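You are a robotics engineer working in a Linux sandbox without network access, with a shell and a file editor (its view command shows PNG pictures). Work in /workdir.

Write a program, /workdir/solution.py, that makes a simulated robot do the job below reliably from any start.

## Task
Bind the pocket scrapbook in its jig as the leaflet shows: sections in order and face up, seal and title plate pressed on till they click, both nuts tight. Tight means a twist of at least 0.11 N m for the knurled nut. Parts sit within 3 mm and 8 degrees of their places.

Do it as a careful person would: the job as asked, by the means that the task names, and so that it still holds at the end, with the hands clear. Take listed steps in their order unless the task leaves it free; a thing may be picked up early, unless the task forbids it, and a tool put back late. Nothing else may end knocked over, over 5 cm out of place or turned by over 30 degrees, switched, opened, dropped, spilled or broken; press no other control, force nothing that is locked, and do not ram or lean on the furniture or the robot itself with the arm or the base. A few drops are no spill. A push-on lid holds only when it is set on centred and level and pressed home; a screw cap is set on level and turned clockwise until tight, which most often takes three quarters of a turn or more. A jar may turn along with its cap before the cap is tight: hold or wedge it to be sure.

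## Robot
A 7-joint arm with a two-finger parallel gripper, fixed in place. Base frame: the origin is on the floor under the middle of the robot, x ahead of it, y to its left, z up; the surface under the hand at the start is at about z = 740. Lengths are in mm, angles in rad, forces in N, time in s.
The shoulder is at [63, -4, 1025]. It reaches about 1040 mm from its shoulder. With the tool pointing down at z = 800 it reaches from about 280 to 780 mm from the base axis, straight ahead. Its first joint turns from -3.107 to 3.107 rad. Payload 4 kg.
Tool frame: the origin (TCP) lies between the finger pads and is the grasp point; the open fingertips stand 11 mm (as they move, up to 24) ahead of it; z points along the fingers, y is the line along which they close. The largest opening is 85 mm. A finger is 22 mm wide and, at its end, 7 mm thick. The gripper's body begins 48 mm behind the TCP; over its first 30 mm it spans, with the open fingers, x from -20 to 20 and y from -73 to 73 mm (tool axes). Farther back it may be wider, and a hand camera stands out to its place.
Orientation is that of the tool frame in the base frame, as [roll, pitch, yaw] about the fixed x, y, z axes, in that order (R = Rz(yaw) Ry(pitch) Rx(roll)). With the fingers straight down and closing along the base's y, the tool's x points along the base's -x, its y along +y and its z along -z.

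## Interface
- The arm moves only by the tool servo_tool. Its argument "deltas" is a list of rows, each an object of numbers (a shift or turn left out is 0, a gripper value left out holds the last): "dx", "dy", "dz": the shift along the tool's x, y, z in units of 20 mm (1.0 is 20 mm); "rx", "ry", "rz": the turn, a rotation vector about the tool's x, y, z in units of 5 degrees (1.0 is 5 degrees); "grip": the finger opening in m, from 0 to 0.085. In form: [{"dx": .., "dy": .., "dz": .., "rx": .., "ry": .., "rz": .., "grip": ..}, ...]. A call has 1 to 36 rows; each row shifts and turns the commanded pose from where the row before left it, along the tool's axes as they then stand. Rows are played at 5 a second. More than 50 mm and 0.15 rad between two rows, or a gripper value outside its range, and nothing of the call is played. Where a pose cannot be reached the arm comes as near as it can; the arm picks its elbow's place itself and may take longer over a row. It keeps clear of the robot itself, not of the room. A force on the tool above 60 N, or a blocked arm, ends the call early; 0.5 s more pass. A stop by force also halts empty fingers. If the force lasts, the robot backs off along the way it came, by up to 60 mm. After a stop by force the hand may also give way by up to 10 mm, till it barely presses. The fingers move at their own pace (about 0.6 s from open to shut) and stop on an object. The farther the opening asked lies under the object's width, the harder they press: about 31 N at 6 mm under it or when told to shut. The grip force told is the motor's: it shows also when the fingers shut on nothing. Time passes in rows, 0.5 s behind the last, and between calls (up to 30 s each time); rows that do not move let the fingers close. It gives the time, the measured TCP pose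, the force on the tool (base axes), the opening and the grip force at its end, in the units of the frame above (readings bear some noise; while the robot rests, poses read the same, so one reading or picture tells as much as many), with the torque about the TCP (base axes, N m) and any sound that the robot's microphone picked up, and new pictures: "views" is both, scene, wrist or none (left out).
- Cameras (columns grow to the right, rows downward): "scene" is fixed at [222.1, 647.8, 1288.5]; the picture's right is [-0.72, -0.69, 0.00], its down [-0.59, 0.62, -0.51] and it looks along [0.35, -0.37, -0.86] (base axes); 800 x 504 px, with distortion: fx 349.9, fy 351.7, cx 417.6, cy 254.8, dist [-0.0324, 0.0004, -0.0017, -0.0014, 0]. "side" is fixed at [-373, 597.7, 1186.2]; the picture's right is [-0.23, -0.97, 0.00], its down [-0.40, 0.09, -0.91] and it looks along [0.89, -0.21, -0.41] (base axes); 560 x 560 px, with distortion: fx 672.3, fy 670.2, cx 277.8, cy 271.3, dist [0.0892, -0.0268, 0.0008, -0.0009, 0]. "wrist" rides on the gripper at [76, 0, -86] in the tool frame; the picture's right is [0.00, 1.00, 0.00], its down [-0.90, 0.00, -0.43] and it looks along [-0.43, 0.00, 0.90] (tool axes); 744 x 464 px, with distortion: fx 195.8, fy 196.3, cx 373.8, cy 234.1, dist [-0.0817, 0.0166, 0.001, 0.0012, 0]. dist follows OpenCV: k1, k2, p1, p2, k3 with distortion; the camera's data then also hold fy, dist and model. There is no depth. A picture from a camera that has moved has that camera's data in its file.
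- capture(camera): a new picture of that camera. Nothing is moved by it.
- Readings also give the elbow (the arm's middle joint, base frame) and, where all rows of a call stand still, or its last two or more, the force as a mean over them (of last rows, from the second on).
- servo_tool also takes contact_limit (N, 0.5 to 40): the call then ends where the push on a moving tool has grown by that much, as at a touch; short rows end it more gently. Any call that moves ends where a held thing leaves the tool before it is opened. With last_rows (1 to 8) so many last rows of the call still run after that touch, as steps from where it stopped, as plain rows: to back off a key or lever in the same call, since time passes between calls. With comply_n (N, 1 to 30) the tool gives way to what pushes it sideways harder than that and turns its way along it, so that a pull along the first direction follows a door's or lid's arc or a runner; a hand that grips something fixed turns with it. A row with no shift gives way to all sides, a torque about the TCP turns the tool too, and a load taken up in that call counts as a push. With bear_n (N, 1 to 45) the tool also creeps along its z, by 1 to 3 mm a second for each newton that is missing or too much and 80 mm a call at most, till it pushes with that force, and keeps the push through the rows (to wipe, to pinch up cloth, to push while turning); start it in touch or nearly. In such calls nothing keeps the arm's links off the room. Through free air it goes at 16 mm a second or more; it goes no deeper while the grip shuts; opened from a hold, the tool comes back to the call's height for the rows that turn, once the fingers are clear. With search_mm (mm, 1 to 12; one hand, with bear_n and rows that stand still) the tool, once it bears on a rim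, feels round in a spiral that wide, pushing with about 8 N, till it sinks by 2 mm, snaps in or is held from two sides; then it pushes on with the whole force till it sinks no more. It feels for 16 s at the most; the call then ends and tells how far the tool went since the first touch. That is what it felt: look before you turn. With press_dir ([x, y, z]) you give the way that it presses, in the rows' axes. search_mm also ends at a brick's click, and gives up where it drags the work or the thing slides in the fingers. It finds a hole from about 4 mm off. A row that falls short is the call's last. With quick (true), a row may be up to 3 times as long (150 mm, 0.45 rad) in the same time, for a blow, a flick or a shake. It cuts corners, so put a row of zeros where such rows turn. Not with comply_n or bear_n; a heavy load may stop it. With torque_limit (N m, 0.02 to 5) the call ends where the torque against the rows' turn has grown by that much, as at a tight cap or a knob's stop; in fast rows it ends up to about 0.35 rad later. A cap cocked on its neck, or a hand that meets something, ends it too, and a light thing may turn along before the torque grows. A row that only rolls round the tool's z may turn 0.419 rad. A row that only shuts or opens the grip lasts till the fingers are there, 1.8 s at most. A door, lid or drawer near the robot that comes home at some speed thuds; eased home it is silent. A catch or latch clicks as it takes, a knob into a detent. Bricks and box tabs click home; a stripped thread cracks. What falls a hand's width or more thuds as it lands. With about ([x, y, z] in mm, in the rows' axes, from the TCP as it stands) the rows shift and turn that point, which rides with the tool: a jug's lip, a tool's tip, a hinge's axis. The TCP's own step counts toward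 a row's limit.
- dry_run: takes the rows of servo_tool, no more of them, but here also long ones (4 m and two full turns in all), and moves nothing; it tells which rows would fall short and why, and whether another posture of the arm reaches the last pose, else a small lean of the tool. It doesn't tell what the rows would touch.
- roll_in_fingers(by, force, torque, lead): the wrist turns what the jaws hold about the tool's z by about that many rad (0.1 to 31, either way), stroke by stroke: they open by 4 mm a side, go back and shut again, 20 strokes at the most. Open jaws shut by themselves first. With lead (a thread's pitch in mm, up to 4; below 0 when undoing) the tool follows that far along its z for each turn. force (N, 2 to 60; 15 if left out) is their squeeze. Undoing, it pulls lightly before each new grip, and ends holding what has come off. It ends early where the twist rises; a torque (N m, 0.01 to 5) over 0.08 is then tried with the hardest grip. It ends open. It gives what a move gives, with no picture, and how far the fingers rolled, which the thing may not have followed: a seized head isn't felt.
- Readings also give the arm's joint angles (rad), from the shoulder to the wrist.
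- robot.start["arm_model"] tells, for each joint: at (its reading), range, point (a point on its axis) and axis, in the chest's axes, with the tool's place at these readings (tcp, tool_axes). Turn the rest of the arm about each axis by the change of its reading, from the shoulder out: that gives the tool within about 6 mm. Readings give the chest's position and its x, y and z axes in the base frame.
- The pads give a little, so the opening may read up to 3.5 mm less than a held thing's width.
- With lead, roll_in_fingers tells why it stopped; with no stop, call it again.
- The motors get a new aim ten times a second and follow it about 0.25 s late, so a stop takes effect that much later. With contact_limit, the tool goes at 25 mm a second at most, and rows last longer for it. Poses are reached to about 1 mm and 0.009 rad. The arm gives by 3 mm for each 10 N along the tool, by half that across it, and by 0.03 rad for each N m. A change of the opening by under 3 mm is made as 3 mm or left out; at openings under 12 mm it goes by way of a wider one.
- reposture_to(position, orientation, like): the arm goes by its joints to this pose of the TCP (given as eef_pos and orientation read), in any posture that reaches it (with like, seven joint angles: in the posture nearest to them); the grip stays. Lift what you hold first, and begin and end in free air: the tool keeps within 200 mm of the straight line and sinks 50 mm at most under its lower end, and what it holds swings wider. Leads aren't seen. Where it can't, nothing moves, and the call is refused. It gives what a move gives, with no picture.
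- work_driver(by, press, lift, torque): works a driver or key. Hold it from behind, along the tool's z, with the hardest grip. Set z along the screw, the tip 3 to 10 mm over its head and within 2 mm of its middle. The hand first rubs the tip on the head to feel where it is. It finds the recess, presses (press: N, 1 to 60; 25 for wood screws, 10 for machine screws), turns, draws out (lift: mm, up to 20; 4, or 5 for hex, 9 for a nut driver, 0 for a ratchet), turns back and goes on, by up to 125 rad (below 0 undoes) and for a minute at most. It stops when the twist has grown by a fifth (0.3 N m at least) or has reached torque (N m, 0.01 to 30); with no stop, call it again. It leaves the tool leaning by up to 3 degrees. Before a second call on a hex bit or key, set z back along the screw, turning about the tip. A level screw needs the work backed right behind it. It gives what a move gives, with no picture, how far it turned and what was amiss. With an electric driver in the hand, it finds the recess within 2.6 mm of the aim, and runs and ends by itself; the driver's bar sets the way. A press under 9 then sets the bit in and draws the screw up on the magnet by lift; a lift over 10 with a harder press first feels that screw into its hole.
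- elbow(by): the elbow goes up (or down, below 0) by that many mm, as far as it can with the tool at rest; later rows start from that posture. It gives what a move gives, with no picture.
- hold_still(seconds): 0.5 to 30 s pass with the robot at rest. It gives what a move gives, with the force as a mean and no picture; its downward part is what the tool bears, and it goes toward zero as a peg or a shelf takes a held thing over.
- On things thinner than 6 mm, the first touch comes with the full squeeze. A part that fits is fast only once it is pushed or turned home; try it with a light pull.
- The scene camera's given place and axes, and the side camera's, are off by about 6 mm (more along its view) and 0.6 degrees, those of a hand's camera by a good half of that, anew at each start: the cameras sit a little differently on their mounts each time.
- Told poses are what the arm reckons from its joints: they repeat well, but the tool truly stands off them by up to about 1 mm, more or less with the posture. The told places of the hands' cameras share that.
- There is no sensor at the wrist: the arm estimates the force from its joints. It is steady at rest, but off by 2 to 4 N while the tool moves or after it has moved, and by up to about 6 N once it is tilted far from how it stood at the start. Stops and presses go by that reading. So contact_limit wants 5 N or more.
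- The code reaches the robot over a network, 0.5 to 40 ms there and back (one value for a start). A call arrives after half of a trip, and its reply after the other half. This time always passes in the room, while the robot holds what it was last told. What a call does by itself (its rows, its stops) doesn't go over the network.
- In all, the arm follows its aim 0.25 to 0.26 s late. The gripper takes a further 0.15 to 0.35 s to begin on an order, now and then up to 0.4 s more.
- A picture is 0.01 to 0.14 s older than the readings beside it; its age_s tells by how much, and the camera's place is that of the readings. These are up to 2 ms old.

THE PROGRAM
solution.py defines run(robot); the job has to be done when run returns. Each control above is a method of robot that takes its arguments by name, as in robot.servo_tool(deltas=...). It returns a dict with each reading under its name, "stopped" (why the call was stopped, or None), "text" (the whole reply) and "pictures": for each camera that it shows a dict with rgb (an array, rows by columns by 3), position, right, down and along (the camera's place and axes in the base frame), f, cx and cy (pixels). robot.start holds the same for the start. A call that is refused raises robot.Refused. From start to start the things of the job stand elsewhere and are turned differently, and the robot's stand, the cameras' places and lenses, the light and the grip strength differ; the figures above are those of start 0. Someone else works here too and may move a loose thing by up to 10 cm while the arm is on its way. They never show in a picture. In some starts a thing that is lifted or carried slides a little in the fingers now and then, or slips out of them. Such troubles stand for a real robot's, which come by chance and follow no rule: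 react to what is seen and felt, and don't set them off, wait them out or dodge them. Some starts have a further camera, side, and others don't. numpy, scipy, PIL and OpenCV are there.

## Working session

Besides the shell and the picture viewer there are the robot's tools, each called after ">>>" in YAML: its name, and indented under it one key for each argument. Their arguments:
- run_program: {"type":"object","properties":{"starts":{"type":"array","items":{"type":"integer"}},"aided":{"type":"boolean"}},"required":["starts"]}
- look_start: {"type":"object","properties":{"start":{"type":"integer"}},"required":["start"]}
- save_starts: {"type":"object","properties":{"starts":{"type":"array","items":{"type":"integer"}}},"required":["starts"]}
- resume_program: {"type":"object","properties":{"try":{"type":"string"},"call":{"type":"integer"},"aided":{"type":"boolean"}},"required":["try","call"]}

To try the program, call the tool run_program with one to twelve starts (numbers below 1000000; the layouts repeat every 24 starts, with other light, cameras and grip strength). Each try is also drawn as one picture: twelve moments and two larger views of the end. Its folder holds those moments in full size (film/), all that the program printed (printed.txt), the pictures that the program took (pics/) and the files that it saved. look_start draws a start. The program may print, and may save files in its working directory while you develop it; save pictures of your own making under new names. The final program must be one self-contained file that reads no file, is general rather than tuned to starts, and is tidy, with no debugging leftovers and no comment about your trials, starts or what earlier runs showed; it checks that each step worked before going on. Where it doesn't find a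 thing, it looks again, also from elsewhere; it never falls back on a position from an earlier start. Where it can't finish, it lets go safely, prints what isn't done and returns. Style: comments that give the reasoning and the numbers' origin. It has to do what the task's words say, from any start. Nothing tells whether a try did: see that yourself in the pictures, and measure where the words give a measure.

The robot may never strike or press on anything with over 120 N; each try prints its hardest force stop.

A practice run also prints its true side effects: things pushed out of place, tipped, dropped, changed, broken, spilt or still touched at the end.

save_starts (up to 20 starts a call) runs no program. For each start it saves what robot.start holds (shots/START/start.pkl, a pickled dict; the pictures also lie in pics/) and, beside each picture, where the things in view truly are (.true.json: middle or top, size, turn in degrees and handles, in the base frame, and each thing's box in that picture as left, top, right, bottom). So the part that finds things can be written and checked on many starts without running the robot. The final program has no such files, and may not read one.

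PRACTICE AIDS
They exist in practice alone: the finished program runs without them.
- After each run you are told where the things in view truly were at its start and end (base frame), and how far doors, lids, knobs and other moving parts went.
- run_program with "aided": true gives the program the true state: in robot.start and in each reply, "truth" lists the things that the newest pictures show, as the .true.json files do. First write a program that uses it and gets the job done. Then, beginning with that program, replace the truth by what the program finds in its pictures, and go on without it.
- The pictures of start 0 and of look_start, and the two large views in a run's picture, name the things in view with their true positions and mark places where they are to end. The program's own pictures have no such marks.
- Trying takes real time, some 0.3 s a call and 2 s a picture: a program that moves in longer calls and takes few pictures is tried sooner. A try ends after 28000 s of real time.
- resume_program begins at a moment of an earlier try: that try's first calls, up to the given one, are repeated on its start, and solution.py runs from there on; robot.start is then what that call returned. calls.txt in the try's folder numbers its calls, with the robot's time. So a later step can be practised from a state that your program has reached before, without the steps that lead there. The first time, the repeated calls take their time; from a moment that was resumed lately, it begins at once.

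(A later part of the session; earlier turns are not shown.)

>>> run_program:
  starts: [0,2,4,29,1,7]

```text
start 0: the program ran to its end; ended at 1344 s after 850 calls; force stops 0; side effects: none; picture: runs/023_start0/film.png
truly, at the start (base frame, mm): binding jig middle [425.0, 470.0, 751.0], turned 0.0 degrees; back cover middle [269.0, 339.0, 783.0], turned -3.0 degrees; road map section middle [617.0, 479.0, 753.0], turned 1.0 degrees; marbled section middle [93.0, 348.0, 753.0], turned -2.0 degrees; ledger section middle [625.0, 340.0, 753.0], turned 5.0 degrees; bus ticket section middle [276.0, 479.0, 753.0], turned -4.0 degrees; postage section middle [705.0, 484.0, 753.0], turned 1.0 degrees; music section middle [181.0, 344.0, 753.0], turned -2.0 degrees; blue patterned section middle [529.0, 474.0, 753.0], turned 5.0 degrees; moth section middle [100.0, 488.0, 753.0], turned -4.0 degrees; dictionary section middle [713.0, 345.0, 753.0], turned 1.0 degrees; shell section middle [188.0, 484.0, 753.0], turned -2.0 degrees; front cover middle [537.0, 335.0, 753.0], turned 3.0 degrees; brass spine strip middle [409.0, 598.0, 752.0], turned 82.0 degrees; bee seal medallion middle [380.0, 349.0, 754.0], turned 5.0 degrees; title plate middle [443.0, 355.0, 753.0], turned 5.0 degrees
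truly, at the end (base frame, mm): binding jig middle [425.0, 470.0, 751.0], turned 0.0 degrees; back cover middle [465.0, 643.0, 777.0], turned -85.0 degrees; road map section middle [466.0, 637.0, 751.0], turned -85.0 degrees; marbled section middle [465.0, 638.0, 755.0], turned -86.0 degrees; ledger section middle [465.0, 639.0, 759.0], turned -85.0 degrees; bus ticket section middle [465.0, 641.0, 764.0], turned -85.0 degrees; postage section middle [466.0, 641.0, 768.0], turned -85.0 degrees; music section middle [465.0, 642.0, 772.0], turned -85.0 degrees; blue patterned section middle [465.0, 644.0, 777.0], turned -85.0 degrees; moth section middle [465.0, 644.0, 781.0], turned -85.0 degrees; dictionary section middle [465.0, 645.0, 785.0], turned -85.0 degrees; shell section middle [465.0, 646.0, 790.0], turned -85.0 degrees; front cover middle [465.0, 647.0, 794.0], turned -85.0 degrees; brass spine strip middle [463.0, 666.0, 792.0], turned 95.0 degrees; bee seal medallion middle [443.0, 638.0, 800.0], turned -91.0 degrees; title plate middle [490.0, 641.0, 799.0], turned -85.0 degrees
setback: the marbled section doesn't lie flat in the book
setback: stopped in row 23: the held thing left the tool; the commanded pose is now the measured one
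setback: the book is not in sight
setback: stopped in row 15: the held thing left the tool; the commanded pose is now the measured one
setback: the book is not in sight
setback: the book is not in sight
setback: the book is not in sight
setback: the book is not in sight
setback: stopped in row 8: the held thing left the tool; the commanded pose is now the measured one
Not done: first nut, second nut

start 2: the program ran to its end; ended at 1409 s after 842 calls; force stops 0; side effects: none; picture: runs/023_start2/film.png
truly, at the start (base frame, mm): binding jig middle [425.0, 470.0, 751.0], turned 0.0 degrees; back cover middle [272.0, 334.0, 783.0], turned 172.0 degrees; road map section middle [628.0, 544.0, 753.0], turned 14.0 degrees; marbled section middle [71.0, 354.0, 753.0], turned -7.0 degrees; ledger section middle [667.0, 410.0, 753.0], turned 18.0 degrees; bus ticket section middle [265.0, 468.0, 753.0], turned -9.0 degrees; postage section middle [713.0, 569.0, 753.0], turned 14.0 degrees; music section middle [158.0, 342.0, 753.0], turned -7.0 degrees; blue patterned section middle [544.0, 520.0, 753.0], turned 18.0 degrees; moth section middle [90.0, 492.0, 753.0], turned -9.0 degrees; dictionary section middle [752.0, 434.0, 753.0], turned 14.0 degrees; shell section middle [177.0, 480.0, 753.0], turned -7.0 degrees; front cover middle [582.0, 386.0, 753.0], turned 16.0 degrees; brass spine strip middle [392.0, 591.0, 752.0], turned 102.0 degrees; bee seal medallion middle [396.0, 309.0, 754.0], turned -13.0 degrees; title plate middle [459.0, 295.0, 753.0], turned -13.0 degrees
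truly, at the end (base frame, mm): binding jig middle [371.0, 429.0, 751.0], turned -2.0 degrees; back cover middle [371.0, 429.0, 789.0], turned -2.0 degrees; road map section middle [371.0, 429.0, 763.0], turned -2.0 degrees; marbled section middle [371.0, 429.0, 767.0], turned -2.0 degrees; ledger section middle [371.0, 429.0, 772.0], turned -3.0 degrees; bus ticket section middle [371.0, 429.0, 776.0], turned -3.0 degrees; postage section middle [372.0, 429.0, 781.0], turned -2.0 degrees; music section middle [371.0, 429.0, 785.0], turned -2.0 degrees; blue patterned section middle [371.0, 430.0, 789.0], turned -2.0 degrees; moth section middle [371.0, 429.0, 794.0], turned -2.0 degrees; dictionary section middle [371.0, 430.0, 798.0], turned -2.0 degrees; shell section middle [372.0, 430.0, 803.0], turned -2.0 degrees; front cover middle [372.0, 430.0, 807.0], turned -2.0 degrees; brass spine strip middle [392.0, 591.0, 752.0], turned 102.0 degrees; bee seal medallion middle [399.0, 316.0, 754.0], turned -13.0 degrees; title plate middle [469.0, 330.0, 742.0], turned -12.0 degrees
setback: stopped in row 8: the held thing left the tool; the commanded pose is now the measured one
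setback: found no way to take the title plate
setback: found no way to take the title plate
setback: found no way to take the title plate
setback: found no way to take the title plate
setback: the fingers don't get round the title plate
setback: the fingers don't get round the title plate
setback: found no way to take the title plate
setback: found no way to take the title plate
Not done: title plate, seal, brass strip, first nut, second nut

start 4: the program ran to its end; ended at 1712 s after 919 calls; force stops 0; side effects: none; picture: runs/023_start4/film.png
truly, at the start (base frame, mm): binding jig middle [470.0, -375.0, 751.0], turned -90.0 degrees; back cover middle [369.0, -242.0, 783.0], turned -98.0 degrees; road map section middle [541.0, -617.0, 753.0], turned -95.0 degrees; marbled section middle [393.0, -68.0, 753.0], turned -97.0 degrees; ledger section middle [401.0, -610.0, 753.0], turned -91.0 degrees; bus ticket section middle [507.0, -261.0, 753.0], turned -99.0 degrees; postage section middle [537.0, -705.0, 753.0], turned -95.0 degrees; music section middle [381.0, -155.0, 753.0], turned -97.0 degrees; blue patterned section middle [545.0, -529.0, 753.0], turned -91.0 degrees; moth section middle [531.0, -87.0, 753.0], turned -99.0 degrees; dictionary section middle [397.0, -698.0, 753.0], turned -95.0 degrees; shell section middle [519.0, -174.0, 753.0], turned -97.0 degrees; front cover middle [405.0, -522.0, 753.0], turned -93.0 degrees; brass spine strip middle [634.0, -390.0, 752.0], turned -9.0 degrees; bee seal medallion middle [336.0, -377.0, 754.0], turned -99.0 degrees; title plate middle [326.0, -440.0, 753.0], turned -99.0 degrees
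truly, at the end (base frame, mm): binding jig middle [470.0, -375.0, 751.0], turned -90.0 degrees; back cover middle [470.0, -375.0, 789.0], turned -90.0 degrees; road map section middle [470.0, -375.0, 763.0], turned -90.0 degrees; marbled section middle [470.0, -375.0, 768.0], turned -89.0 degrees; ledger section middle [471.0, -375.0, 772.0], turned -90.0 degrees; bus ticket section middle [470.0, -375.0, 777.0], turned -90.0 degrees; postage section middle [471.0, -375.0, 781.0], turned -89.0 degrees; music section middle [470.0, -375.0, 786.0], turned -89.0 degrees; blue patterned section middle [470.0, -375.0, 790.0], turned -90.0 degrees; moth section middle [470.0, -375.0, 794.0], turned -89.0 degrees; dictionary section middle [470.0, -375.0, 799.0], turned -89.0 degrees; shell section middle [470.0, -375.0, 803.0], turned -89.0 degrees; front cover middle [471.0, -375.0, 808.0], turned -89.0 degrees; brass spine strip middle [470.0, -356.0, 810.0], turned 91.0 degrees; bee seal medallion middle [447.0, -384.0, 812.0], turned -89.0 degrees; title plate middle [495.0, -383.0, 811.0], turned -89.0 degrees
setback: stopped in row 3: the held thing left the tool; the commanded pose is now the measured one
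setback: stopped in row 14: the held thing left the tool; the commanded pose is now the measured one
setback: stopped in row 36: the held thing left the tool; the commanded pose is now the measured one
setback: the nut doesn't go onto its post
setback: the nut is not in sight
setback: the nut is not in sight
setback: the nut is not in sight
setback: the nut is not in sight
setback: the nut is not in sight
setback: the nut is not in sight
setback: the nut is not in sight
setback: the nut is not in sight
Not done: second nut

start 29: the program ran to its end; ended at 947 s after 479 calls; force stops 0; side effects: none; picture: runs/023_start29/film.png
truly, at the start (base frame, mm): binding jig middle [387.0, 446.0, 751.0], turned 2.0 degrees; back cover middle [390.0, 611.0, 784.0], turned -89.0 degrees; road map section middle [621.0, 478.0, 753.0], turned -6.0 degrees; marbled section middle [30.0, 371.0, 753.0], turned 5.0 degrees; ledger section middle [611.0, 338.0, 753.0], turned -2.0 degrees; bus ticket section middle [197.0, 522.0, 753.0], turned 3.0 degrees; postage section middle [709.0, 472.0, 753.0], turned -6.0 degrees; music section middle [118.0, 377.0, 753.0], turned 5.0 degrees; blue patterned section middle [533.0, 484.0, 753.0], turned -2.0 degrees; moth section middle [21.0, 511.0, 753.0], turned 3.0 degrees; dictionary section middle [699.0, 333.0, 753.0], turned -6.0 degrees; shell section middle [109.0, 516.0, 753.0], turned 5.0 degrees; front cover middle [524.0, 344.0, 753.0], turned -4.0 degrees; brass spine strip middle [450.0, 619.0, 752.0], turned 88.0 degrees; bee seal medallion middle [317.0, 286.0, 754.0], turned -2.0 degrees; title plate middle [381.0, 283.0, 753.0], turned -2.0 degrees
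truly, at the end (base frame, mm): binding jig middle [420.0, 380.0, 751.0], turned 6.0 degrees; back cover middle [420.0, 379.0, 790.0], turned 6.0 degrees; road map section middle [420.0, 379.0, 763.0], turned 6.0 degrees; marbled section middle [420.0, 379.0, 768.0], turned 6.0 degrees; ledger section middle [420.0, 380.0, 772.0], turned 6.0 degrees; bus ticket section middle [420.0, 379.0, 777.0], turned 6.0 degrees; postage section middle [420.0, 379.0, 781.0], turned 6.0 degrees; music section middle [118.0, 377.0, 753.0], turned 5.0 degrees; blue patterned section middle [533.0, 484.0, 753.0], turned -2.0 degrees; moth section middle [21.0, 511.0, 753.0], turned 3.0 degrees; dictionary section middle [699.0, 333.0, 753.0], turned -6.0 degrees; shell section middle [109.0, 516.0, 753.0], turned 5.0 degrees; front cover middle [524.0, 344.0, 753.0], turned -4.0 degrees; brass spine strip middle [450.0, 619.0, 752.0], turned 88.0 degrees; bee seal medallion middle [318.0, 284.0, 754.0], turned -5.0 degrees; title plate middle [381.0, 280.0, 753.0], turned -4.0 degrees
setback: the book is not in sight
setback: found no free place for the back cover
setback: found no free place for the back cover
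setback: found no free place for the back cover
setback: the back cover sits askew in the fingers
setback: found no free place for the back cover
setback: found no free place for the back cover
setback: found no free place for the back cover
setback: the music section is not in sight
setback: the music section is not in sight
setback: the music section is not in sight
setback: the music section is not in sight
setback: the music section is not in sight
setback: the music section is not in sight
setback: the music section is not in sight
setback: the music section is not in sight
Not done: music section, blue patterned section, moth section, dictionary section, shell section, front cover, title plate, seal, brass strip, first nut, second nut

start 1: the program ran to its end; ended at 1366 s after 681 calls; force stops 12, the hardest at 76 N; side effects: tj nut0 is still touched; picture: runs/023_start1/film.png
truly, at the start (base frame, mm): binding jig middle [425.0, 470.0, 751.0], turned 0.0 degrees; back cover middle [299.0, 362.0, 780.0], turned 68.0 degrees; road map section middle [634.0, 502.0, 753.0], turned -1.0 degrees; marbled section middle [121.0, 389.0, 753.0], turned -4.0 degrees; ledger section middle [638.0, 362.0, 753.0], turned 3.0 degrees; bus ticket section middle [309.0, 513.0, 753.0], turned -6.0 degrees; postage section middle [722.0, 504.0, 753.0], turned -1.0 degrees; music section middle [209.0, 381.0, 753.0], turned -4.0 degrees; blue patterned section middle [546.0, 500.0, 753.0], turned 3.0 degrees; moth section middle [134.0, 529.0, 753.0], turned -6.0 degrees; dictionary section middle [726.0, 364.0, 753.0], turned -1.0 degrees; shell section middle [222.0, 521.0, 753.0], turned -4.0 degrees; front cover middle [550.0, 360.0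, 753.0], turned 1.0 degrees; brass spine strip middle [422.0, 596.0, 752.0], turned 87.0 degrees; bee seal medallion middle [406.0, 315.0, 754.0], turned -10.0 degrees; title plate middle [469.0, 304.0, 753.0], turned -10.0 degrees
truly, at the end (base frame, mm): binding jig middle [421.0, 437.0, 751.0], turned 13.0 degrees; back cover middle [401.0, 452.0, 789.0], turned 3.0 degrees; road map section middle [427.0, 457.0, 787.0], turned -3.0 degrees; marbled section middle [423.0, 456.0, 788.0], turned -1.0 degrees; ledger section middle [418.0, 454.0, 788.0], turned -14.0 degrees; bus ticket section middle [414.0, 454.0, 787.0], turned -6.0 degrees; postage section middle [409.0, 453.0, 788.0], turned -10.0 degrees; music section middle [405.0, 452.0, 788.0], turned -14.0 degrees; blue patterned section middle [400.0, 451.0, 789.0], turned -15.0 degrees; moth section middle [396.0, 450.0, 789.0], turned -18.0 degrees; dictionary section middle [392.0, 450.0, 789.0], turned -16.0 degrees; shell section middle [387.0, 448.0, 790.0], turned -19.0 degrees; front cover middle [383.0, 447.0, 791.0], turned -4.0 degrees; brass spine strip middle [379.0, 447.0, 771.0], turned -178.0 degrees; bee seal medallion middle [384.0, 423.0, 800.0], turned 18.0 degrees; title plate middle [375.0, 470.0, 800.0], turned -5.0 degrees
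 65 N (the readings are from after the stop); the commanded pose is now the measured one
setback: stopped in row 6: the force on the tool passed its limit at 71 N (the readings are from after the stop); the commanded pose is now the measured one
setback: stopped in row 7: the force on the tool passed its limit at 69 N (the readings are from after the stop); the commanded pose is now the measured one
setback: stopped in row 15: the force on the tool passed its limit at 66 N (the readings are from after the stop); the commanded pose is now the measured one
setback: stopped in row 11: the force on the tool passed its limit at 73 N (the readings are from after the stop); the commanded pose is now the measured one
setback: stopped in row 7: the force on the tool passed its limit at 76 N (the readings are from after the stop); the commanded pose is now the measured one
setback: stopped in row 7: the force on the tool passed its limit at 75 N (the readings are from after the stop); the commanded pose is now the measured one
setback: stopped in row 3: the force on the tool passed its limit at 69 N (the readings are from after the stop); the commanded pose is now the measured one
setback: stopped in row 3: the force on the tool passed its limit at 68 N (the readings are from after the stop); the commanded pose is now the measured one
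setback: stopped in row 11: the force on the tool passed its limit at 71 N (the readings are from after the stop); the commanded pose is now the measured one
setback: stopped in row 8: the force on the tool passed its limit at 66 N (the readings are from after the stop); the commanded pose is now the measured one
setback: stopped in row 6: the force on the tool passed its limit at 63 N (the readings are from after the stop); the commanded pose is now the measured one
setback: the book is not in sight
setback: found no free place for the nut
setback: found no free place for the nut
setback: found no free place for the nut
setback: found no free place for the nut
setback: found no free place for the nut
setback: found no free place for the nut
setback: found no free place for the nut
setback: found no free place for the nut
setback: found no free place for the nut
setback: found no free place for the nut
setback: found no free place for the nut
setback: found no free place for the nut
setback: found no free place for the nut
setback: found no free place for the nut
setback: found no free place for the nut
Not done: first nut, second nut

start 7: the program ran to its end; ended at 1451 s after 980 calls; force stops 0; side effects: none; picture: runs/023_start7/film.png
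truly, at the start (base frame, mm): binding jig middle [361.0, 525.0, 751.0], turned 6.0 degrees; back cover middle [-43.0, 523.0, 774.0], turned 102.0 degrees; road map section middle [604.0, 518.0, 753.0], turned 1.0 degrees; marbled section middle [37.0, 395.0, 753.0], turned -3.0 degrees; ledger section middle [612.0, 379.0, 753.0], turned 5.0 degrees; bus ticket section middle [223.0, 522.0, 753.0], turned -5.0 degrees; postage section middle [691.0, 523.0, 753.0], turned 1.0 degrees; music section middle [125.0, 389.0, 753.0], turned -3.0 degrees; blue patterned section middle [516.0, 513.0, 753.0], turned 5.0 degrees; moth section middle [47.0, 535.0, 753.0], turned -5.0 degrees; dictionary section middle [699.0, 384.0, 753.0], turned 1.0 degrees; shell section middle [135.0, 528.0, 753.0], turned -3.0 degrees; front cover middle [524.0, 374.0, 753.0], turned 3.0 degrees; brass spine strip middle [377.0, 655.0, 752.0], turned 94.0 degrees; bee seal medallion middle [358.0, 350.0, 754.0], turned 9.0 degrees; title plate middle [421.0, 361.0, 753.0], turned 9.0 degrees
truly, at the end (base frame, mm): binding jig middle [361.0, 525.0, 751.0], turned 6.0 degrees; back cover middle [360.0, 526.0, 794.0], turned 6.0 degrees; road map section middle [362.0, 528.0, 768.0], turned 6.0 degrees; marbled section middle [362.0, 528.0, 772.0], turned 6.0 degrees; ledger section middle [362.0, 527.0, 777.0], turned 6.0 degrees; bus ticket section middle [362.0, 527.0, 781.0], turned 6.0 degrees; postage section middle [361.0, 526.0, 785.0], turned 6.0 degrees; music section middle [360.0, 527.0, 790.0], turned 6.0 degrees; blue patterned section middle [360.0, 526.0, 794.0], turned 6.0 degrees; moth section middle [359.0, 525.0, 799.0], turned 6.0 degrees; dictionary section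 middle [359.0, 525.0, 803.0], turned 6.0 degrees; shell section middle [359.0, 525.0, 807.0], turned 7.0 degrees; front cover middle [359.0, 524.0, 812.0], turned 6.0 degrees; brass spine strip middle [340.0, 522.0, 812.0], turned -174.0 degrees; bee seal medallion middle [370.0, 501.0, 816.0], turned 3.0 degrees; title plate middle [364.0, 549.0, 817.0], turned 6.0 degrees
setback: the postage section doesn't lie flat in the book
setback: found no way to take the seal
setback: stopped in row 14: the held thing left the tool; the commanded pose is now the measured one
setback: found no way to take the nut
setback: found no way to take the nut
setback: found no way to take the nut
setback: found no way to take the nut
setback: found no way to take the nut
setback: found no way to take the nut
setback: the book is not in sight
setback: the book is not in sight
Not done: first nut, second nut
```

```bash
cd /workdir/runs; sed -n 1,200p 023_start0/log.txt | grep -v "  hold\|  measure\|grip 4" | cut -c1-170 | head -100
```

```text
[0 c0 v0] == find_jig cpu 0
[31 c16 v8]   book (7.3,-5.1,758.0 y-0.1 t0.1)
[31 c16 v8] cal True [425.36 470.73 758.  ] -0.12 [-0.27  1.57 -9.88 -0.    0.4  -0.1 ]
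[31 c16 v8] == lay_back_cover cpu 6
[34 c18 v9]   note back cover [('(-156.3,-130.8,754.9 y-2.8 t0.4)', 0.91)]
[45 c20 v10]   note back cover [('(-155.9,-130.8,755.0 y-2.9 t0.1)', 0.91), ('(-154.0,-97.7,754.3 y176.9 t4.0)', 0.51)]
[48 c23 v11]  grasp back cover (-155.9,-130.8,754.7 y-2.9 t0.1) side 0 cost 0.0 lean [0. 0.] roll -64 doubt 1.7 w 0.1
[52 c26 v11]   grip 65 74.5 [0.7, 0.2, 0.0]
[56 c30 v13]   book (-0.1,-0.0,758.2 y0.0 t0.0)
[62 c34 v14]   feel lay_back_cover True above goal 4.1 side [0.25 0.48] F [-0.1, -1.0, 0.2]
[66 c39 v16]   book (-0.2,0.4,761.7 y0.1 t0.2)
[66 c39 v16] == new cpu 13
[111 c69 v31]    road map section (192.0,9.9,755.8 y1.3 t0.1) q 0.97 doubt 3.8 next 33.4 rival 15.7
[111 c69 v31]    marbled section (-332.2,-121.6,753.9 y-1.8 t0.8) q 0.8 doubt 6.4 next 62.4 rival 24.1
[111 c69 v31]    ledger section (200.3,-129.7,755.4 y5.2 t0.7) q 0.96 doubt 5.9 next 40.3 rival 29.3
[111 c69 v31]    bus ticket section (-149.1,9.1,756.0 y-3.9 t1.5) q 0.87 doubt 8.2 next 42.6 rival 17.5
[111 c69 v31]    postage section (279.9,14.9,755.7 y1.4 t0.8) q 0.93 doubt 3.5 next 53.2 rival 27.9
[111 c69 v31]    music section (-244.1,-126.5,756.0 y-2.0 t0.2) q 0.97 doubt 9.7 next 25.2 rival 19.0
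[111 c69 v31]    blue patterned section (104.0,4.9,755.2 y5.4 t0.8) q 0.92 doubt 8.1 next 43.9 rival 40.1
[111 c69 v31]    moth section (-325.1,17.7,754.7 y-4.0 t0.8) q 0.84 doubt 11.8 next 46.5 rival 18.1
[111 c69 v31]    dictionary section (288.2,-124.6,755.8 y1.3 t0.6) q 0.95 doubt 6.7 next 15.7 rival 22.0
[111 c69 v31]    shell section (-237.1,13.2,755.3 y-2.0 t0.5) q 0.96 doubt 5.2 next 28.4 rival 20.3
[111 c69 v31]    front cover (111.9,-133.9,756.0 y3.7 t1.9) q 0.83 doubt 6.8 next 39.3 rival 23.1
[111 c69 v31]    tracks 18 bare 49 false [('(-325.1,-14.2,759.9 y177.6 t1.2)', 0.57, 18), ('(-274.3,13.1,747.6 y176.2 t2.0)', 0.59, 20), ('(139.8,4.8,749.4 y-178.9 t1.2)'
[111 c69 v31] == thread road map section cpu 23
[119 c74 v33]  grasp road map section (191.9,10.3,756.0 y1.3 t0.0) side 90 cost 6.0 lean [-0.  6.] roll 50 doubt 3.5 w 5.18
[127 c81 v35]   book (-0.3,0.6,758.6 y0.1 t0.0)
[137 c85 v36]   feel slide_on False above goal -0.4 side [ 0.06 -0.34] F [0.0, -0.6, -0.7]
[140 c86 v36]   feel slide_on False above goal -0.1 side [ 0.36 -0.74] F [0.6, -0.2, 0.0]
[144 c91 v38] == thread marbled section cpu 24
[150 c96 v40]  grasp marbled section (-331.9,-122.0,755.6 y-1.9 t0.0) side 90 cost 0.0 lean [-0.  0.] roll 3 doubt 5.9 w 2.77
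[162 c103 v42]   book (0.3,0.8,758.6 y-0.0 t0.0)
[172 c109 v43]   feel slide_on True above goal 9.1 side [-0.04  0.32] F [0.7, -0.7, 1.4]
[178 c112 v44]   book (0.3,1.0,758.6 y-0.1 t0.0)
[188 c117 v45]   feel slide_on False above goal -0.3 side [ 0.26 -0.12] F [0.8, -1.2, -0.8]
[190 c118 v45]   feel slide_on True above goal 18.9 side [1.96 0.08] F [1.7, -1.0, -0.4]
[200 c125 v47]   feel push_down True above goal 3.0 side [-0.25 -0.55] F [1.0, -1.4, 1.6]
[201 c126 v47]   bear 10 793.5 [-0.4, -3.5, 9.9] False
[202 c127 v47]  PUSH DOWN
[211 c133 v49]   feel push_down False above goal 2.9 side [0.05 0.25] F [0.5, -1.9, 5.1]
[212 c134 v49]   bear 10 793.6 [-0.3, -2.9, 9.6] False
[213 c135 v49]  PUSH DOWN
[222 c141 v51]   feel push_down False above goal 2.8 side [-0.25 -0.05] F [0.0, -2.6, 4.3]
[223 c142 v51]   bear 10 793.3 [-1.0, -4.1, 10.2] False
[224 c143 v51]  PUSH DOWN
[224 c143 v51] SETBACK the marbled section doesn't lie flat in the book
[227 c144 v51]  DRAG marbled section (-4.1,-104.7,752.0 y95.8 t1.3)
[235 c146 v51]   feel drag True above goal 14.1 side [0.58 0.71] F [0.1, -1.3, 1.0]
[237 c147 v51]   wiped [  2.95 -29.85   0.  ] (-0.3,-133.1,773.3 y45.6 t0.2) [0.2, -0.2, 4.9]
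[238 c148 v51]   FORGET marbled section (-4.1,-104.7,752.0 y95.8 t1.3)
[269 c163 v58]  grasp marbled section (16.5,-1.4,769.8 y-3.9 t2.3) side 90 cost 0.0 lean [-2. -0.] roll 35 doubt 8.0 w 1.88
[277 c170 v60]   book (-0.2,0.7,757.6 y0.2 t0.0)
[291 c178 v61]   feel slide_on False above goal -0.3 side [ 0.24 -0.47] F [-0.2, -0.9, 0.0]
[294 c179 v61]   feel slide_on False above goal -0.2 side [ 0.44 -0.37] F [0.8, -1.0, -0.5]
[298 c184 v63] == thread ledger section cpu 42
[303 c189 v65]  grasp ledger section (200.1,-129.6,755.8 y5.3 t0.0) side 90 cost 0.0 lean [-0. -0.] roll 64 doubt 5.8 w 4.75
[312 c196 v67]   book (0.2,-0.2,758.3 y0.0 t0.0)
[320 c200 v68]   feel slide_on True above goal 9.5 side [0.16 0.14] F [0.7, -2.7, 1.2]
[327 c203 v69]   book (0.1,0.2,758.1 y0.1 t0.0)
[335 c207 v70]   feel slide_on True above goal 10.5 side [0.43 0.24] F [0.3, -2.8, 1.4]
[340 c210 v71]   book (0.1,0.6,758.1 y0.2 t0.0)
[347 c214 v72]   feel slide_on False above goal -0.7 side [-0.3   0.16] F [0.0, -1.5, 0.0]
[350 c215 v72]   feel slide_on False above goal -0.4 side [-0.1   0.26] F [-0.4, -1.3, -0.1]
[353 c220 v74] == thread bus ticket section cpu 44
[358 c225 v76]  grasp bus ticket section (-149.3,9.3,755.7 y-3.8 t0.0) side 90 cost 0.0 lean [-0.  0.] roll 20 doubt 6.6 w 3.78
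[370 c232 v78]   book (0.7,0.0,758.9 y-0.1 t0.0)
[377 c236 v79]   feel slide_on False above goal 0.1 side [0.11 0.52] F [-0.7, -0.4, 0.3]
[380 c237 v79]   feel slide_on False above goal 0.3 side [-0.49  0.52] F [-0.9, 1.0, 1.2]
[383 c242 v81] == thread postage section cpu 45
[389 c247 v83]  grasp postage section (279.6,14.9,755.5 y1.5 t0.0) side 90 cost 35.0 lean [-0. 35.] roll 55 doubt 3.6 w 4.49
[400 c254 v84]   feel set_aside False above goal 3.2 side [-0.09  0.53] F [-1.1, -1.2, 3.3]
[403 c256 v84]  set aside at (200.1,-129.6,755.4 y5.3 t0.0)
[408 c261 v86]  grasp postage section (200.0,-129.0,755.7 y4.9 t0.0) side 90 cost 0.0 lean [-0.  0.] roll 64 doubt 4.1 w 6.35
[417 c268 v88]   book (0.3,-0.1,758.6 y0.0 t0.0)
[425 c272 v89]   feel slide_on False above goal 0.5 side [0.25 0.33] F [0.3, -0.4, 1.0]
[427 c273 v89]   feel slide_on False above goal 0.5 side [ 0.65 -0.57] F [0.6, -1.7, 1.4]
[430 c278 v91] == thread music section cpu 48
[436 c283 v93]  grasp music section (-244.1,-126.4,755.7 y-1.9 t0.0) side 90 cost 0.0 lean [0. 0.] roll 17 doubt 10.6 w 4.81
[448 c291 v95]   book (0.2,0.2,758.6 y0.1 t0.0)
[459 c297 v96]   feel slide_on False above goal -0.1 side [-0.14  0.39] F [0.6, -1.9, 0.6]
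[460 c298 v96]   feel slide_on False above goal -0.2 side [0.46 0.09] F [1.0, 0.7, 0.8]
[464 c303 v98] == thread blue patterned section cpu 49
[469 c308 v100]  grasp blue patterned section (104.1,4.9,755.5 y5.4 t0.0) side 90 cost 0.0 lean [-0. -0.] roll 50 doubt 6.8 w 5.65
[476 c315 v102]   book (0.1,0.0,759.1 y0.2 t0.0)
[484 c319 v103]   feel slide_on True above goal 10.7 side [ 0.25 -0.17] F [0.4, -2.9, 1.6]
[490 c322 v104]   book (0.1,0.1,758.6 y0.2 t0.0)
[498 c327 v105]   feel slide_on True above goal 10.1 side [-0.07 -0.28] F [0.4, -2.4, 1.6]
[504 c330 v106]   book (-0.0,0.3,759.3 y0.3 t0.0)
[515 c336 v107]   feel slide_on False above goal -0.5 side [-0.28  0.73] F [0.0, 0.6, 0.8]
[516 c337 v107]   feel slide_on False above goal 0.6 side [-0.38  0.53] F [0.9, 1.9, 1.5]
[520 c342 v109] == thread moth section cpu 51
[526 c347 v111]  grasp moth section (-325.2,17.7,755.5 y-3.9 t0.0) side 90 cost 0.0 lean [-0.  0.] roll 1 doubt 14.1 w 3.1
[539 c354 v113]   book (0.2,-0.2,758.7 y0.1 t0.0)
[550 c361 v114]   feel slide_on True above goal 9.6 side [0.23 0.26] F [0.1, -1.5, 1.8]
[556 c364 v115]   book (0.2,0.2,758.7 y0.1 t0.0)
[570 c373 v116]   feel slide_on True above goal 11.0 side [-0.22  0.17] F [1.8, -1.4, 1.8]
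[576 c376 v117]   book (-0.2,0.9,759.3 y0.4 t0.0)
[585 c380 v118]   feel slide_on False above goal -0.7 side [-0.35 -0.23] F [1.5, -1.6, 0.2]
[586 c381 v118]   feel slide_on False above goal 0.2 side [-0.25  0.37] F [1.2, -1.3, 0.8]
[590 c386 v120] == thread dictionary section cpu 53
```

View /workdir/runs/023_start0/film.png

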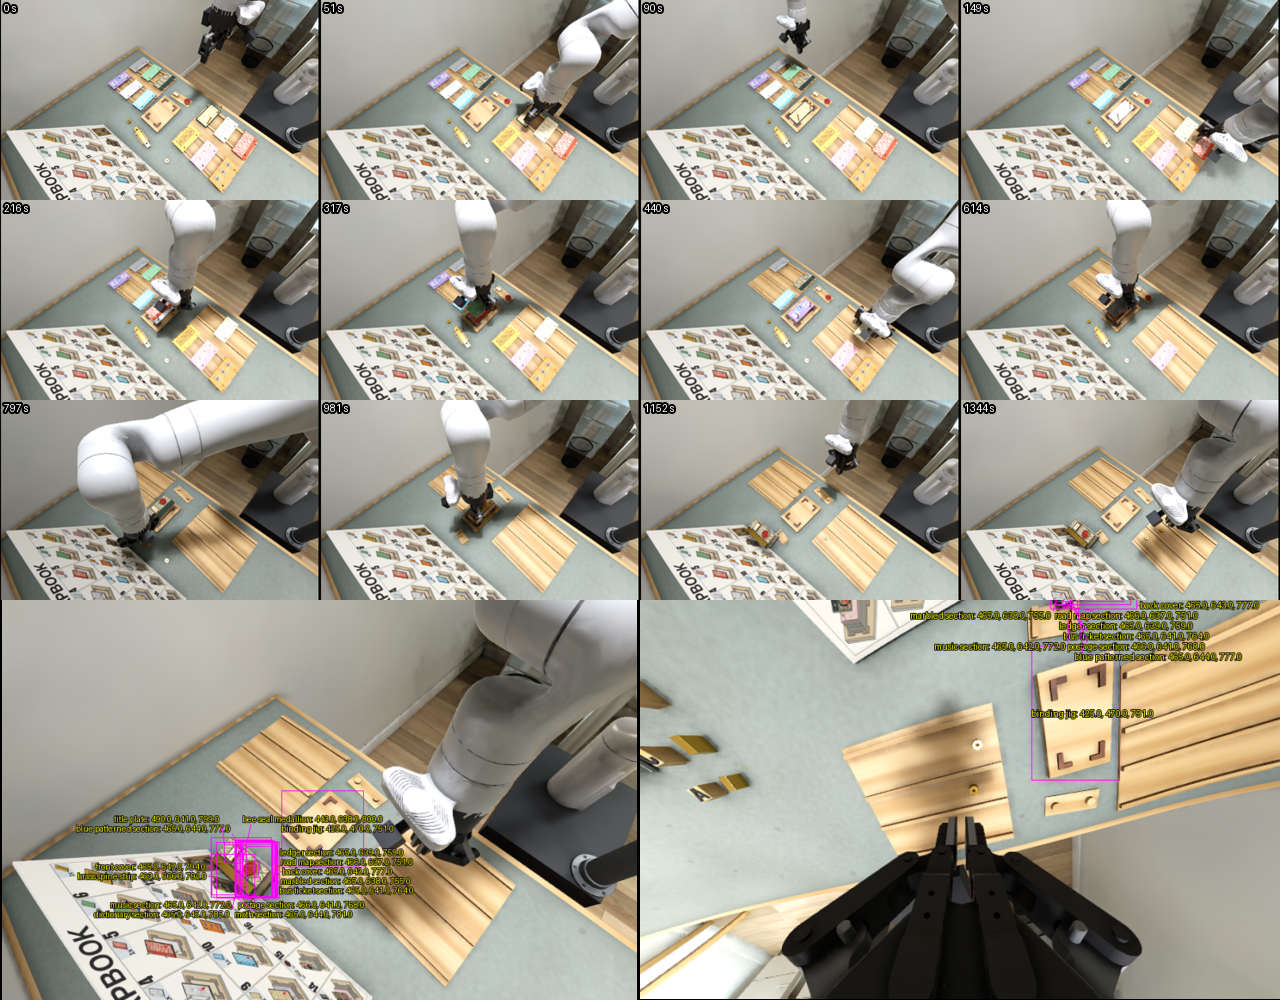

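```bash
cd /workdir; ls; ls runs | tail -30; wc -l src/*
```

```text
__pycache__
dev
pics
runs
shots
solution.py
src
start0
sv
view
010_start0
011_start0
012_start0
013_start0
014_start0
015_start0
016_start0
017_start0
018_start0
019_start0
020_start0
021_start4
022_start24
022_start25
022_start26
022_start27
022_start28
022_start29
022_start30
022_start31
022_start32
022_start33
022_start34
022_start35
023_start0
023_start1
023_start2
023_start29
023_start4
023_start7
   12 src/00_head.py
  346 src/10_camera.py
   58 src/15_search.py
  143 src/20_arm.py
  271 src/30_parts.py
   72 src/40_book.py
  183 src/50_stock.py
  111 src/57_grasp.py
  546 src/60_job.py
 1742 total
```

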